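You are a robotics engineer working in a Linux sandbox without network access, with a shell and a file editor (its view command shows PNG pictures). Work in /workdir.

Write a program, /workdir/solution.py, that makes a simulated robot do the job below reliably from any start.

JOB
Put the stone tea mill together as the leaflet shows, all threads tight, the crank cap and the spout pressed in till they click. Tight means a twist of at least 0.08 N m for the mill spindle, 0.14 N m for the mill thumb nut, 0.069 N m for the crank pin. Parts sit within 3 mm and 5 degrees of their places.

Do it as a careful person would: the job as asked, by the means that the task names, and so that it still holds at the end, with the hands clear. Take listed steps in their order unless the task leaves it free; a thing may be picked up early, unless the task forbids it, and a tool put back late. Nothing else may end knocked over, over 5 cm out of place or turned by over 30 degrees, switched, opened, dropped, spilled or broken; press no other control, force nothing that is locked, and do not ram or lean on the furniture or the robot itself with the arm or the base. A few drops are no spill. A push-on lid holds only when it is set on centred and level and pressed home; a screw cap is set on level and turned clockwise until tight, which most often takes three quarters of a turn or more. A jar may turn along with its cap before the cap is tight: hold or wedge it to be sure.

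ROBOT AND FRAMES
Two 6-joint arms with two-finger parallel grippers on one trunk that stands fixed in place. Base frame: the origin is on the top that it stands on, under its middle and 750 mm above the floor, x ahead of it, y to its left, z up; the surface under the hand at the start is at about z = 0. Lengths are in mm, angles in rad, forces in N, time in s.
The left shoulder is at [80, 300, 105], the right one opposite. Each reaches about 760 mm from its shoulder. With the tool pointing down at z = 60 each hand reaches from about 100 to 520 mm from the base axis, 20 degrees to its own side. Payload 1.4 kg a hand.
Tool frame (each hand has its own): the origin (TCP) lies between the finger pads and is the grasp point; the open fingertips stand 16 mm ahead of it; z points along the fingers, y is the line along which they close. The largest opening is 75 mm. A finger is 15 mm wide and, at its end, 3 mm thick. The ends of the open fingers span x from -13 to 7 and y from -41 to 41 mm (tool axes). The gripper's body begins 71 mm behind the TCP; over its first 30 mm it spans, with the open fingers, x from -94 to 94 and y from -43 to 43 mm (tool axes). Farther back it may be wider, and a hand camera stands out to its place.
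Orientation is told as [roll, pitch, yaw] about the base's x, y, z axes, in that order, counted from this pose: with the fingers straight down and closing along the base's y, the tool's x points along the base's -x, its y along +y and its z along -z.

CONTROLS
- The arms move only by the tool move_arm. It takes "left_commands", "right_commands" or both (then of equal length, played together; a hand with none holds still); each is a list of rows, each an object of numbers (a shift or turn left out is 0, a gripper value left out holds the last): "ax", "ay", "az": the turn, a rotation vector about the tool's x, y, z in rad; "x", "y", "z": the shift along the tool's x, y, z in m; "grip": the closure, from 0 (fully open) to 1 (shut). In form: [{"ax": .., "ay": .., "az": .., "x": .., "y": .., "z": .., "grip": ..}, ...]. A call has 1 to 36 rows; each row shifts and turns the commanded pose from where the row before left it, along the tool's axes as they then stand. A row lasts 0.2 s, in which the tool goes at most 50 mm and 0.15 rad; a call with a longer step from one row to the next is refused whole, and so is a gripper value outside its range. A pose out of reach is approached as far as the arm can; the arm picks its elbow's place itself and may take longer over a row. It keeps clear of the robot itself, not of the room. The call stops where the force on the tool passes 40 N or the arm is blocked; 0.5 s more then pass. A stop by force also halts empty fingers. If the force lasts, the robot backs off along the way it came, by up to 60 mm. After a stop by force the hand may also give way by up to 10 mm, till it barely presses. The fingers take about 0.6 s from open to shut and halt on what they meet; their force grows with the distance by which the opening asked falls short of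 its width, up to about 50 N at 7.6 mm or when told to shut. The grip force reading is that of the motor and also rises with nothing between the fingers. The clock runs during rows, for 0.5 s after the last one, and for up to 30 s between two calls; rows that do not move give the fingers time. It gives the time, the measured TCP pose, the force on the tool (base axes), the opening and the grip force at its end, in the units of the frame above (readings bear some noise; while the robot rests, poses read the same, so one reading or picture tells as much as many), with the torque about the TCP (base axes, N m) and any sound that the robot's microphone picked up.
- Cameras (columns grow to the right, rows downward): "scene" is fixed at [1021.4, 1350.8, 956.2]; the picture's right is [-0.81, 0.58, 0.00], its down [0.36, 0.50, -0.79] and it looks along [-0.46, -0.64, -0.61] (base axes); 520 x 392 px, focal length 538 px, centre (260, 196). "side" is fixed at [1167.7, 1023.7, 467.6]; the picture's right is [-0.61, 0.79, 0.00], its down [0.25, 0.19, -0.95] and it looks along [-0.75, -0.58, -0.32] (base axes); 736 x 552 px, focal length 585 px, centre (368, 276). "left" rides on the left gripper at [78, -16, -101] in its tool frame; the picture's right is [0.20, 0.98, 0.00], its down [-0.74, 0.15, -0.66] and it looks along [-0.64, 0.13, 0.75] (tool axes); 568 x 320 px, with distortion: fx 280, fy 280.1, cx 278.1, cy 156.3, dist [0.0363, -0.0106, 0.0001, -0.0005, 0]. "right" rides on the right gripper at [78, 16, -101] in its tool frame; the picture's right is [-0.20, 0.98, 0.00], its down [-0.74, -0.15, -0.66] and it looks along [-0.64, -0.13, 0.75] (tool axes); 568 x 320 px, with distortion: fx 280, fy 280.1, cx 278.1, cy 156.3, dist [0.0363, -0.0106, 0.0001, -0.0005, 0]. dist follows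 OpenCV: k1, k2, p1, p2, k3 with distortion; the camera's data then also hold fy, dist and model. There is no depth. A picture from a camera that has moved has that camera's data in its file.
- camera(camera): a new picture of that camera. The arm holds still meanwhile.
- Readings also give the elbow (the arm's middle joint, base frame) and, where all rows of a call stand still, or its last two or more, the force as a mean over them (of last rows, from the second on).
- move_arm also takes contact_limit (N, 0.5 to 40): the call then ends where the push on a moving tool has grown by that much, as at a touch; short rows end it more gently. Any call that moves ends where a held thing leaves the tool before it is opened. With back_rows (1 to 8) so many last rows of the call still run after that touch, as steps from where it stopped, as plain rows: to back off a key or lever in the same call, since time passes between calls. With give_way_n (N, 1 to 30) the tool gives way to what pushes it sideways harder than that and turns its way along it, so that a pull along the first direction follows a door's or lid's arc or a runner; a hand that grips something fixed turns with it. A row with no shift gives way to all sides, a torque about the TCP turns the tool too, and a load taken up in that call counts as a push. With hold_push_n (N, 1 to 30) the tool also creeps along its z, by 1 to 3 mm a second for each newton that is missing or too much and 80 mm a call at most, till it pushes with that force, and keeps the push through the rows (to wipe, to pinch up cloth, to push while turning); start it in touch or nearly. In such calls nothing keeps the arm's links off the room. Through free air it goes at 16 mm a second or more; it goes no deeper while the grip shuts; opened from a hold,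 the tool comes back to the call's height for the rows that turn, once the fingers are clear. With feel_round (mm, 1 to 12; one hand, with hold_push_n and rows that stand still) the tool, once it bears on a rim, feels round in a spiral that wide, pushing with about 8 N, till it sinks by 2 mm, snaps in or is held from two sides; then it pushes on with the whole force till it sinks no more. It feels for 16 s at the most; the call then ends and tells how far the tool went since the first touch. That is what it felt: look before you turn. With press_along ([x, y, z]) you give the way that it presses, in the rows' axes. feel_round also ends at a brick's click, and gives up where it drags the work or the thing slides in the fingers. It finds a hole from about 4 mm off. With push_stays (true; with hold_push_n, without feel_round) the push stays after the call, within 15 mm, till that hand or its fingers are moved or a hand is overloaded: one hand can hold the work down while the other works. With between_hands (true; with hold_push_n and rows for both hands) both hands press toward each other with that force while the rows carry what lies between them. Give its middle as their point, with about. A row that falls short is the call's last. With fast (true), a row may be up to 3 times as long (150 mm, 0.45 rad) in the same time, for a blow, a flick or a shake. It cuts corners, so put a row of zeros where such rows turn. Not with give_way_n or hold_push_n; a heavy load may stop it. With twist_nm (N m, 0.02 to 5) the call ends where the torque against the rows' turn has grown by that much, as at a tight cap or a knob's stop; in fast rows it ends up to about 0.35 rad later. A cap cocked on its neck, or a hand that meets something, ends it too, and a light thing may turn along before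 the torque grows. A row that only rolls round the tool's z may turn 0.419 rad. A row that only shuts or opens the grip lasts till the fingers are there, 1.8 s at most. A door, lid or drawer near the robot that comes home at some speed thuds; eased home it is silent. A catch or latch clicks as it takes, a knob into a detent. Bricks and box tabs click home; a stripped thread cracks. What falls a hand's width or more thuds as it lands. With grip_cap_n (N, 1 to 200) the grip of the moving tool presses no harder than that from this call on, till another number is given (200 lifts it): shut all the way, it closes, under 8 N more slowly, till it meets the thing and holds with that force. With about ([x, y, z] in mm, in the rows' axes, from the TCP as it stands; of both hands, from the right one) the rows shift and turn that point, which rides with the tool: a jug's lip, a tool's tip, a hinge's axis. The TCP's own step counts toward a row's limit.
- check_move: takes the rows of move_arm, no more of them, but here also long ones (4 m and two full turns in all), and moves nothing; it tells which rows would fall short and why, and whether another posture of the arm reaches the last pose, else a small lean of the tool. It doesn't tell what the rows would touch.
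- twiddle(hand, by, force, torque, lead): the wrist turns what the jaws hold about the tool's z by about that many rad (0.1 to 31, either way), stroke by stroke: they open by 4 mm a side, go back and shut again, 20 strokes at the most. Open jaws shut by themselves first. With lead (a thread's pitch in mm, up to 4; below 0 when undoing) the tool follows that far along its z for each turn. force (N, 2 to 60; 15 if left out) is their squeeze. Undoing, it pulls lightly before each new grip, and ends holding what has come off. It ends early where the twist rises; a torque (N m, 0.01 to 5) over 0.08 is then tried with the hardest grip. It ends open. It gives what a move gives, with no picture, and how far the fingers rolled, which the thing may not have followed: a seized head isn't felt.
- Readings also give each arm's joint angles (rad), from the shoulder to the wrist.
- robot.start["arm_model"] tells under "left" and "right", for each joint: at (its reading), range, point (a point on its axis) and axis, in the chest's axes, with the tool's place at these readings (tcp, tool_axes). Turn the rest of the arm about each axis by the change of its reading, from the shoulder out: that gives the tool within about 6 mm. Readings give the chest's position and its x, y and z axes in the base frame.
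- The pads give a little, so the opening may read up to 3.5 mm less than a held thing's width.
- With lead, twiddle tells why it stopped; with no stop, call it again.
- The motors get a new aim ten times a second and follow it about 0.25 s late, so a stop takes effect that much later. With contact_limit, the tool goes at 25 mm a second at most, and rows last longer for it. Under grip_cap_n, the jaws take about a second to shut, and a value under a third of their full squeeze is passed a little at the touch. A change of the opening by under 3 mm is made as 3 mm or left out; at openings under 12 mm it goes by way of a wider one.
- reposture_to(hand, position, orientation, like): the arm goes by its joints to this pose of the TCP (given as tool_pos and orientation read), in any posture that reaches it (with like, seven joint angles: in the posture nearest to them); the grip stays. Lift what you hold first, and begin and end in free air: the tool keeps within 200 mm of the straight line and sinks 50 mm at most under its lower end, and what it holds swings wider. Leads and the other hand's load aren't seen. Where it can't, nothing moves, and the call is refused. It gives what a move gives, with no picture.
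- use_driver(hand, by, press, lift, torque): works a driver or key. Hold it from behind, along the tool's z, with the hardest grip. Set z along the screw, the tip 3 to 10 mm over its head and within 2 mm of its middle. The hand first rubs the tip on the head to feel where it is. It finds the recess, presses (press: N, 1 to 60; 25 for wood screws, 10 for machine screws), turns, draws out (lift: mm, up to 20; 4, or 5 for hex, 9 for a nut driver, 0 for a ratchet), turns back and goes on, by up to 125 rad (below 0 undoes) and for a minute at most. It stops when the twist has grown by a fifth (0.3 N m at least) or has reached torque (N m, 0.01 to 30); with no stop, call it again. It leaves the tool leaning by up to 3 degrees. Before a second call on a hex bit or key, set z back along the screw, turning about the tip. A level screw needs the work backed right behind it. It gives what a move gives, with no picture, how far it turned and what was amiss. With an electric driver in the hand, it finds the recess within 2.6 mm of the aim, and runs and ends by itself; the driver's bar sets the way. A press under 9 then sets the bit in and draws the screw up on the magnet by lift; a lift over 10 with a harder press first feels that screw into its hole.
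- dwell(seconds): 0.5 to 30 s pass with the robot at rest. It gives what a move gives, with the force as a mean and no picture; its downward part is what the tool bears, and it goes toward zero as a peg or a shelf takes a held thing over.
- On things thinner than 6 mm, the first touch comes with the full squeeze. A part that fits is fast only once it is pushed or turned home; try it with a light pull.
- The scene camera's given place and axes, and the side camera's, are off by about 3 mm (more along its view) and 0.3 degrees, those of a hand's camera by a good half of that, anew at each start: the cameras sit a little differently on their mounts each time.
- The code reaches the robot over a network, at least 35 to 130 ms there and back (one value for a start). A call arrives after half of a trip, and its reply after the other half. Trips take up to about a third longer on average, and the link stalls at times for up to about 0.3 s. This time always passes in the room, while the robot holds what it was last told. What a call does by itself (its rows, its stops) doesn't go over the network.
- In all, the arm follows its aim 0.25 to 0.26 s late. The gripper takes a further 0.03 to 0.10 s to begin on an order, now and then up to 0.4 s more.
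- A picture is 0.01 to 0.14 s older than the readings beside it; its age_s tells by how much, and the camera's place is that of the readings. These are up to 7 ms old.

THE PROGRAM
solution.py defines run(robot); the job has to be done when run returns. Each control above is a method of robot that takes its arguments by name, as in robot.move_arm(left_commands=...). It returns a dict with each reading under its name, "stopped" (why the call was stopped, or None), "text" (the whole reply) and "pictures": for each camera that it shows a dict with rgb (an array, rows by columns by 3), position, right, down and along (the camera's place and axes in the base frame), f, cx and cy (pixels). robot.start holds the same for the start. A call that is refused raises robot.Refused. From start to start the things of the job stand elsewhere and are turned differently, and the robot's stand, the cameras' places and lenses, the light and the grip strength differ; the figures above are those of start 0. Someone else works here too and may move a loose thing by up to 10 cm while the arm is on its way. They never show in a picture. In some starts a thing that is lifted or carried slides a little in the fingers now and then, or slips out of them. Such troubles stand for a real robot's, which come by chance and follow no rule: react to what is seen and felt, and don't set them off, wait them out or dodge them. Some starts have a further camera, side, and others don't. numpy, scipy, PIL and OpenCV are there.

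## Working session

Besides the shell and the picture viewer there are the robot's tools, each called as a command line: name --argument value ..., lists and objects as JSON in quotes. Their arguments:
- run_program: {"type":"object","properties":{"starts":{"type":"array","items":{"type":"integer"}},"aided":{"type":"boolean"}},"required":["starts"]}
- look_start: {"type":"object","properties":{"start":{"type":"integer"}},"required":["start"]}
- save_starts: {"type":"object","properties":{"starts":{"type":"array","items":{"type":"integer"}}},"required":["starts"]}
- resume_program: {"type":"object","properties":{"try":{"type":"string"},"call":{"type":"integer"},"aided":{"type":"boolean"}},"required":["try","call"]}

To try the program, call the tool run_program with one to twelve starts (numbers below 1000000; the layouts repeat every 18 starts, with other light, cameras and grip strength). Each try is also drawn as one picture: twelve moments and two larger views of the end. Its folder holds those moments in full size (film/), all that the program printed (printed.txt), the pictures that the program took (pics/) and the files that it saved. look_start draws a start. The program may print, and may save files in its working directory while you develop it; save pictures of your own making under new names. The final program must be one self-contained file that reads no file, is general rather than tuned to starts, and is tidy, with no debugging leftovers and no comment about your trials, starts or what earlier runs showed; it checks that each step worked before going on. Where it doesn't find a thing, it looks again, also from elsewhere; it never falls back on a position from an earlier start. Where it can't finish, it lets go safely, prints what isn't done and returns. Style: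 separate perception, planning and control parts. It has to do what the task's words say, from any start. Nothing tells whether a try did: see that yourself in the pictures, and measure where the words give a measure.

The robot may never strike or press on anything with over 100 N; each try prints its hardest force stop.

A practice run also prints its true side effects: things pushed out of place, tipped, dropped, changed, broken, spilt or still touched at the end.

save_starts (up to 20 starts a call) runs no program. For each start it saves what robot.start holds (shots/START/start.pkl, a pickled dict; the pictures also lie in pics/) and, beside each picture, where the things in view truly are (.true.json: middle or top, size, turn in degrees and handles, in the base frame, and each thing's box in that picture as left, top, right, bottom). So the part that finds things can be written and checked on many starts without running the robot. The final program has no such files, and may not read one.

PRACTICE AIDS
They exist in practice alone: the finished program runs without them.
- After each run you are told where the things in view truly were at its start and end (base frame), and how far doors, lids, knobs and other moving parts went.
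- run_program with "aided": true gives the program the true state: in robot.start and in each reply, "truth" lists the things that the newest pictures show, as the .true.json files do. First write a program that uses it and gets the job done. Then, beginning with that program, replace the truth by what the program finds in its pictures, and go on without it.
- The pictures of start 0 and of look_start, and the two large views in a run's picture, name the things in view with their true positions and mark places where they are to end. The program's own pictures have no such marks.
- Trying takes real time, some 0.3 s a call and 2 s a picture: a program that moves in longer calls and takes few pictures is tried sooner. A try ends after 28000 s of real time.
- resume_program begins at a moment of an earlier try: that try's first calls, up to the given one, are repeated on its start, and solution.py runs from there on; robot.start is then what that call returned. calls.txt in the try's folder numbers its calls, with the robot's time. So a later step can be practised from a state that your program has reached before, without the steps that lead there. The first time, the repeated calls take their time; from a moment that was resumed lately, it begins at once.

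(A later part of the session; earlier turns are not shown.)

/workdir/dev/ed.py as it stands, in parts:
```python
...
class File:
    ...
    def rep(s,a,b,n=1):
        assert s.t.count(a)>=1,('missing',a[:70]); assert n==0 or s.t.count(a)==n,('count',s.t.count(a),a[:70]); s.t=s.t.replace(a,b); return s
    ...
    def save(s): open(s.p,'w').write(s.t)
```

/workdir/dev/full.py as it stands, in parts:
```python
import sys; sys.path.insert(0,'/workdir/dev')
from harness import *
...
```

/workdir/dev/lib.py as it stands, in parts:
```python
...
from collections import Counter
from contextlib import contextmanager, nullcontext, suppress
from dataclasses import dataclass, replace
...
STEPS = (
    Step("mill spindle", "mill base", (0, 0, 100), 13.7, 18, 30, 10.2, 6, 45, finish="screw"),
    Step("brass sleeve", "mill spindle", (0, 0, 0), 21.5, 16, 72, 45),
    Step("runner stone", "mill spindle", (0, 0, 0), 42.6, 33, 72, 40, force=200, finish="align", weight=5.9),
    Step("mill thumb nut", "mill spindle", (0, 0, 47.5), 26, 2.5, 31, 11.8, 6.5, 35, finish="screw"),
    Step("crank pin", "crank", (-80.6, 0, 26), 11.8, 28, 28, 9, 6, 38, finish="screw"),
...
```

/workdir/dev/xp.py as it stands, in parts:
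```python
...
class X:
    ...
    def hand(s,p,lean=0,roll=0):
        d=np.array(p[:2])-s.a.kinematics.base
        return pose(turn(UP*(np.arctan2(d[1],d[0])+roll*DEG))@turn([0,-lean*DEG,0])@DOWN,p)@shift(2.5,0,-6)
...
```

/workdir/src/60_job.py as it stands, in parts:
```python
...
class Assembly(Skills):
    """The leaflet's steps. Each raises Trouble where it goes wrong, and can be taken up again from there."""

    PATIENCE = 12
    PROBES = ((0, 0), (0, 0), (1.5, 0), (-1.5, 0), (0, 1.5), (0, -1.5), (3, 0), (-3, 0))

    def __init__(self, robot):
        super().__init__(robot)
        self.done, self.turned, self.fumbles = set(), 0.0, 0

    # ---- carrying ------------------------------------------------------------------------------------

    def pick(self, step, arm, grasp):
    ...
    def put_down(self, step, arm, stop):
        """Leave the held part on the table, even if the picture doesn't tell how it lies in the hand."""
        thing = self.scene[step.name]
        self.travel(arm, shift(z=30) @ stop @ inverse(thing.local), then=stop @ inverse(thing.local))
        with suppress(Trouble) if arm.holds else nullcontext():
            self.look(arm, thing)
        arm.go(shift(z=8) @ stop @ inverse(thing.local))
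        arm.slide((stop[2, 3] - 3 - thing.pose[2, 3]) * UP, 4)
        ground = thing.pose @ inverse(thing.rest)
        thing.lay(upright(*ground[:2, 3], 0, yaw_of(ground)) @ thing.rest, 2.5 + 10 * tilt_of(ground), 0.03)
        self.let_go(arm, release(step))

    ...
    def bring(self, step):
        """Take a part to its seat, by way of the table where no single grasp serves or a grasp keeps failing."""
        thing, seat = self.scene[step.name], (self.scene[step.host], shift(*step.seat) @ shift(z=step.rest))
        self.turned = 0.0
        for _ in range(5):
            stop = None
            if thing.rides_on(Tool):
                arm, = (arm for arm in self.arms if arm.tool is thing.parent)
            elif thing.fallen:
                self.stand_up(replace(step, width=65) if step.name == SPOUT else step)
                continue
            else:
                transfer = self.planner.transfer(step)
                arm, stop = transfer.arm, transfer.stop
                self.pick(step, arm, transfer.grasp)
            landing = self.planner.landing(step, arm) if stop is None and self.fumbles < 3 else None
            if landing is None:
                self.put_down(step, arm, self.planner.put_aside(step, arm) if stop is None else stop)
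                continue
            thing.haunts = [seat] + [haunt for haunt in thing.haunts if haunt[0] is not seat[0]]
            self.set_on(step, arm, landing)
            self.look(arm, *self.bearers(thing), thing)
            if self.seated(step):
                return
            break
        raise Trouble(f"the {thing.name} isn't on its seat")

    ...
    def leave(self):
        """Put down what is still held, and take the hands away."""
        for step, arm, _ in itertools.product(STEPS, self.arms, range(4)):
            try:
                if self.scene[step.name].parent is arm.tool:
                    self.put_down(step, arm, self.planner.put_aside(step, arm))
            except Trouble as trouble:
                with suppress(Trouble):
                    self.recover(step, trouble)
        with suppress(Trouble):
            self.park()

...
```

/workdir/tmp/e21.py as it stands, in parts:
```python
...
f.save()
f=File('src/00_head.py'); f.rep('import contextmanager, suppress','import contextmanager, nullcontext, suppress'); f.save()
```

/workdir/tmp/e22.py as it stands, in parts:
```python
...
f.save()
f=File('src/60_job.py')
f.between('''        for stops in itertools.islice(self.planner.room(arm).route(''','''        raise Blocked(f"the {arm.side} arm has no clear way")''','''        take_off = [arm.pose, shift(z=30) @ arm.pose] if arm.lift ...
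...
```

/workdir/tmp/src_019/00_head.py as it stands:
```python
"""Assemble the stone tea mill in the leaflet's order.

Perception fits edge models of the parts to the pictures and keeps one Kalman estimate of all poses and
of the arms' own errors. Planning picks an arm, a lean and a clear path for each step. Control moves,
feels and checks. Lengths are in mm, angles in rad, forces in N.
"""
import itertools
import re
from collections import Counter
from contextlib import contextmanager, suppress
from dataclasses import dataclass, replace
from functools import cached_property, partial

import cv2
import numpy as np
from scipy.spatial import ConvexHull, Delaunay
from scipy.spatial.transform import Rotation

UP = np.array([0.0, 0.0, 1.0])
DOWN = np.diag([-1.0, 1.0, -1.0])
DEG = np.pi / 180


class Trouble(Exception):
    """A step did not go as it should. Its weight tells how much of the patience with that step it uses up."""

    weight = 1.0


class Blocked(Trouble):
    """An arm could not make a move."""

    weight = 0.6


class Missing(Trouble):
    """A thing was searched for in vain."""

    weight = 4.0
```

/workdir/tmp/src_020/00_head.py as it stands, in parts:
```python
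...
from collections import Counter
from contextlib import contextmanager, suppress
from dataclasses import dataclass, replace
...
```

```bash
cd /workdir; cut -c1-170 runs/025_start78/log.txt | head -90
```

```text
TROUBLE runner stone | slipped | call 174 in 
SAVED t174 call 174 t 327.2
 175  328.4 l recover.pause        n3  p(317,561,224) lag(0.0,-0.1,-0.1) F(2,5,-1) Tz-0.07 g42.2/55  
===== 2 runner stone
 177  331.1 l set_on.travel        n10 p(294,544,220) lag(-17.8,-19.6,-34.4) F(0,-1,-6) Tz-0.01 g42.2/55 rel(-8.9,11.4,72.4)(0.8,-2.1)  
 178        look set_on.look      cam(0.5,-0.2,-0.8) lid=0.76 leaflet=0.97 
 178        need stone=0.04 guesses 18 moved (0.0,0.0,0.0) 0.0deg
TROUBLE runner stone | the runner stone has slipped | call 178 in inner.bring.set_on.look
SAVED t178 call 178 t 331.1
 179  334.7 l recover.pause        n3  p(294,544,219) lag(-8.3,-11.0,-32.3) F(0,-0,-6) Tz0.02 g42.2/55 rel(-9.2,11.1,71.1)(0.9,-2.1)  
 180  335.6 l recover.lift         n2  p(294,544,218) lag(-8.1,-11.2,-33.9) F(-0,-0,-6) Tz0.00 g42.2/55 rel(-9.5,11.0,70.4)(1.0,-2.2)  
 182  340.2 l set_on.travel        n19 p(298,557,216) lag(-11.8,-8.2,-36.7) F(-0,-1,-1) Tz0.03 g42.2/55 rel(-0.5,3.0,68.8)(0.6,-1.2)  
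 183        need stone=0.07 guesses 18 moved (0.0,0.0,0.0) 0.0deg
TROUBLE runner stone | the runner stone has slipped | call 183 in inner.bring.set_on.look
SAVED t183 call 183 t 340.2
 184  343.0 l recover.pause        n3  p(298,557,216) lag(-11.7,-8.4,-36.7) F(1,2,-3) Tz0.04 g42.2/55 rel(-0.7,2.9,68.8)(0.7,-1.2)  
 185  344.0 l recover.lift         n2  p(298,556,217) lag(-11.6,-8.5,-39.8) F(1,-0,-6) Tz0.00 g42.2/55 rel(-0.8,2.8,68.9)(0.7,-1.2)  
 187  350.1 l put_down.travel      n27 p(222,177,76) lag(-12.3,10.1,-20.9) F(2,2,-5) Tz-0.05 g42.2/55  
 188        look put_down.look    cam(-0.2,0.6,-1.4) sieve=0.53 cup=0.66 cup=0.14 cup(-3.6,-0.2,0.3)
 188        need stone=0.12 guesses 18 moved (0.0,0.0,0.0) 0.0deg
 189  353.1 l put_down.go          n1  p(224,170,65) lag(-12.5,6.0,-12.3) F(-0,1,0) Tz0.07 g42.2/55  
 190  354.9 l put_down.slide       n6  p(226,160,57) lag(-11.4,-4.1,0.6) F(-0,0,4) Tz0.08 g42.2/54  
 191  356.2 l put_down.let_go      n4  p(225,161,55) lag(0.5,-12.8,19.5) F(-0,-3,6) Tz0.07 g42.2/55  
 192  357.2 l let_go.open          n1  p(224,165,47) lag(-0.8,-8.6,10.1) F(-0,-1,4) Tz-0.01 g56.2/0  
 193  358.6 l let_go.go            n4  p(207,213,63) lag(-3.9,-0.6,-1.8) F(-0,-1,-0) Tz0.09 g56.2/0  
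        plan transfer left cost 0.5 stop False cpu0.3
 195  363.7 l reach_for.travel     n21 p(194,160,114) lag(-1.1,-0.7,0.8) F(0,-1,1) Tz0.00 g66.2/0  
 196        look reach_for.look   cam(-0.7,1.4,0.5) board=1.00 nut=0.89 pin=0.82 grip=0.95 cap=0.42 bowl=0.88 sieve=0.84 cup=0.96 cup=0.88 cup(2.2,0.9,0.1)
 196        need stone=0.83 guesses 0 moved (2.4,-2.7,0.3) 0.0deg
 196        look reach_for.look   cam(0.1,0.0,0.0) crank=0.87 
 197  365.6 l reach_for.go         n3  p(214,152,75) lag(-2.6,-1.1,2.5) F(-0,-1,1) Tz0.04 g66.2/0  
 198        look reach_for.look   cam(-0.6,0.5,0.3) board=0.97 nut=0.78 pin=0.85 sieve=0.85 cup=0.95 cup=1.00 
 198        need stone=0.78 guesses 1 moved (-0.0,0.4,0.0) 0.1deg
 198        look reach_for.look   cam(0.0,-0.0,0.0) crank=0.78 
 199  367.1 l reach_for.go         n2  p(224,151,54) lag(-1.9,-0.5,1.5) F(-2,-1,2) Tz0.04 g66.2/0  
 200  367.8 l reach_for.go         n1  p(225,150,50) lag(-3.1,-0.4,2.0) F(-1,1,3) Tz-0.03 g66.2/0  
 201  369.3 l pick.close           n1  p(226,150,50) lag(-2.1,-0.7,1.9) F(-3,1,2) Tz0.01 g42.2/55  
 203  376.5 l set_on.travel        n32 p(299,556,221) lag(-8.7,-6.7,-20.2) F(-0,-0,-6) Tz0.00 g42.2/55 rel(-0.1,1.9,70.6)(-0.1,-0.5)  
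 204        look set_on.look      cam(-0.8,0.0,0.9) lid=0.73 
 204        need stone=0.70 guesses 7 moved (0.2,-0.2,-0.3) 0.3deg
 204        need base=1.00 guesses 0 moved (0.3,0.2,0.0) 0.0deg
 205  378.4 l line_up.go           n1  p(299,556,219) lag(-9.6,-7.0,-19.9) F(0,-0,-5) Tz0.00 g42.2/55 rel(-0.2,1.1,68.5)(0.0,-0.6)  
 206  379.4 l line_up.go           n2  p(301,557,192) lag(-9.1,-6.7,-24.6) F(1,1,-4) Tz0.01 g42.2/55 rel(0.6,-0.6,41.5)(0.5,-0.6)  
 207  380.1 l settle.slide         n1  p(301,556,194) lag(-8.4,-7.6,-27.1) F(0,0,-9) Tz0.00 g42.2/55 rel(-1.1,-0.8,43.5)(0.6,-0.6)  
 208        look set_on.look      cam(-0.5,0.2,0.2) base=1.00 
 208        need stone=0.69 guesses 7 moved (0.1,0.0,-0.0) 0.0deg
 209  381.8 l line_up.go           n1  p(301,558,197) lag(-8.1,-6.2,-24.0) F(2,0,-4) Tz-0.03 g42.2/55 rel(1.5,-0.8,46.4)(-0.2,0.3)  
 210  382.7 l settle.slide         n1  p(300,554,193) lag(-8.6,-7.9,-24.3) F(2,3,-2) Tz-0.03 g42.2/55 rel(-1.9,0.6,42.7)(-0.1,0.1)  
 211  383.4 l settle.slide         n1  p(299,556,192) lag(-9.8,-8.4,-24.9) F(0,-2,-6) Tz0.03 g42.2/55 rel(-0.7,1.1,42.1)(-0.0,0.2)  
 212  384.2 l settle.slide         n1  p(299,556,192) lag(-11.1,-8.9,-24.9) F(0,-1,-7) Tz-0.03 g42.2/55 rel(-0.5,1.1,42.1)(0.1,0.3)  
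 213  385.6 l lower.slide          n4  p(300,557,184) lag(-9.7,-7.4,-23.4) F(0,1,-5) Tz0.00 g42.2/55 rel(0.8,-0.4,33.5)(0.0,0.4)  
 214  386.7 l set_on.go            n3  p(300,556,171) lag(-10.3,-7.6,-24.8) F(2,2,-5) Tz-0.03 g42.2/55 rel(0.1,-0.1,21.0)(0.1,0.3)  
 215  387.9 l set_on.go            n3  p(300,556,162) lag(-10.9,-8.1,-23.3) F(0,1,-5) Tz0.01 g42.2/55 rel(-0.2,0.0,11.5)(0.3,0.0)  
 216  389.1 l lower.slide          n3  p(300,556,150) lag(-11.3,-8.4,-19.5) F(2,1,0) Tz0.04 g42.2/55 rel(-0.5,0.4,-0.2)(0.1,0.1)  
 217  390.4 l set_on.let_go        n4  p(299,556,149) lag(-2.2,0.8,-0.4) F(-1,-1,0) Tz0.07 g42.4/55  
 218  391.6 l let_go.open          n1  p(299,556,150) lag(-2.1,0.7,-0.1) F(1,0,0) Tz-0.01 g56.2/0  
 219  393.0 l let_go.go            n4  p(282,543,188) lag(-1.0,-1.1,-7.4) F(0,-1,-1) Tz0.04 g56.2/0  
 220        look bring.look       cam(0.3,-0.2,-0.1) base=0.97 spindle=0.72 lid=0.76 spout=0.94 
 220        need stone=0.71 guesses 1 moved (-0.6,-0.2,0.2) 0.1deg
 220        look bring.look       cam(-0.0,-0.0,0.0) crank=0.90 
 222  400.3 l look_out.travel      n22 p(311,517,330) lag(2.0,2.1,-6.7) F(-1,-2,-2) Tz-0.01 g75.0/0  
 223        look inspect.look     cam(0.1,0.6,-0.8) base=0.95 board=1.00 spindle=0.76 stone=0.73 nut=0.65 pin=0.89 grip=0.95 cap=0.97 lid=0.42 sieve=1.00 spout=0.78 
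 223        need crank=0.81 guesses 0 moved (-0.1,-0.0,-0.0) 0.1deg
        plan strokes left(10,-38,132) cpu0.3
 225  406.1 l reach_for.travel     n21 p(294,550,196) lag(-1.9,0.8,-3.5) F(0,0,-1) Tz0.02 g67.0/0  
 226        look reach_for.look   cam(-0.4,0.4,-0.1) base=0.96 spindle=0.72 hopper=0.92 lid=0.78 spout=0.87 
 226        need stone=0.75 guesses 1 moved (-0.1,-0.2,-0.0) 0.1deg
 226        look reach_for.look   cam(0.0,0.0,-0.0) crank=0.82 
 227  407.6 l reach_for.go         n2  p(299,553,174) lag(-1.6,0.8,-5.3) F(0,1,1) Tz-0.02 g67.0/0  
 228        look reach_for.look   cam(-0.2,0.2,-0.1) base=0.98 spindle=0.68 lid=0.78 spout=0.77 
 228        need stone=0.75 guesses 1 moved (0.1,-0.1,-0.1) 0.0deg
 228        look reach_for.look   cam(0.0,0.0,-0.0) crank=0.87 
 229  408.8 l reach_for.go         n1  p(300,555,155) lag(-2.3,0.3,-6.2) F(2,3,1) Tz-0.03 g67.0/0  
 230  409.6 l reach_for.go         n1  p(301,556,150) lag(-2.7,0.4,-5.5) F(0,0,0) Tz0.03 g67.0/0  
 233  411.1 l inner.align          n4  p(302,555,151) lag(-0.3,-0.6,-4.1) F(0,-0,-0) Tz0.02 g67.0/0  
 234  412.5 l align.close          n1  p(301,555,151) lag(-1.8,-0.2,-4.1) F(1,-0,1) Tz-0.03 g43.2/42  
 235  415.8 l inner.align          n14 p(299,561,150) lag(-2.4,0.9,-4.0) F(-2,-2,1) Tz0.10 g42.8/40  
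 236  416.8 l align.open           n1  p(295,557,151) lag(-6.5,-3.9,-3.2) F(-1,-1,0) Tz0.00 g66.8/0  
 237  419.6 l inner.align          n11 p(297,553,150) lag(-4.2,-3.4,-3.2) F(-1,-2,-0) Tz-0.06 g66.8/0  
 238  420.3 l let_go.open          n1  p(297,553,150) lag(-3.9,-3.5,-3.2) F(0,-1,-0) Tz-0.07 g66.8/0  
 239  421.5 l let_go.go            n3  p(296,550,191) lag(-1.0,-0.7,-4.6) F(-2,-1,-2) Tz-0.04 g66.8/0  
 241  427.3 l look_out.travel      n19 p(323,504,301) lag(1.0,2.4,-6.7) F(-1,-1,-2) Tz0.01 g74.8/0  
 242        look inspect.look     cam(-0.4,0.6,0.5) base=0.88 board=1.00 spindle=0.67 stone=0.86 grip=0.82 hopper=0.93 lid=0.77 
 242        need crank=0.69 guesses 6 moved (-0.1,0.1,-0.1) 1.8deg
        plan strokes left(10,-38,132) cpu0.4
 244  432.9 l reach_for.travel     n19 p(295,548,194) lag(-0.5,-1.4,-4.1) F(-1,-1,-2) Tz-0.01 g66.8/0  
 245        look reach_for.look   cam(0.6,-0.5,-0.3) base=0.97 spindle=0.70 hopper=0.91 lid=0.76 spout=0.77 
 245        need stone=0.82 guesses 0 moved (-0.2,0.2,-0.0) 0.1deg
 246  434.2 l reach_for.go         n2  p(298,555,173) lag(-0.6,-0.7,-6.4) F(-2,-1,-1) Tz-0.01 g66.8/0  
 247        look reach_for.look   cam(-0.3,-0.1,-0.1) base=0.96 spindle=0.61 lid=0.82 spout=0.82 
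```

```bash
cd /workdir; cat > tmp/e23.py <<'E'
import sys; sys.path.insert(0,'/workdir/dev')
from ed import File
f=File('src/60_job.py')
f.rep('''        """Leave the held part on the table, even if the picture doesn't tell how it lies in the hand."""''',
'''        """Leave the held part on the table; unseen if the pictures keep failing to tell how it lies in the hand."""''')
f.rep('''        with suppress(Trouble) if arm.holds else nullcontext():
''','''        if self.fumbles < self.FUMBLES:
''')
f.rep('self.fumbles < 3 else','self.fumbles < self.FUMBLES else')
f.rep('    PATIENCE = 12\n','    PATIENCE, FUMBLES = 12, 3\n')
f.rep('itertools.product(STEPS, self.arms, range(4))','itertools.product(STEPS, self.arms, range(self.FUMBLES + 2))')
f.save()
f=File('src/00_head.py'); f.rep('import contextmanager, nullcontext, suppress','import contextmanager, suppress'); f.save()
E
python3 tmp/e23.py && ./build.sh; awk 'length>120' dev/lib.py; cp dev/full.py solution.py; cp -r src tmp/src_026; (OMP_NUM_THREADS=1 timeout 560 python3 tmp/m1.py 6 2>&1 | tail -8 | cut -c1-200) & (OMP_NUM_THREADS=1 timeout 560 python3 tmp/m1.py 7 2>&1 | tail -8 | cut -c1-200); wait
```

```text
The mill is put together.
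([], np.float64(-0.1), 645) 181.94345211982727
The mill is put together.
([], np.float64(-0.0), 967) 416.23410844802856
```

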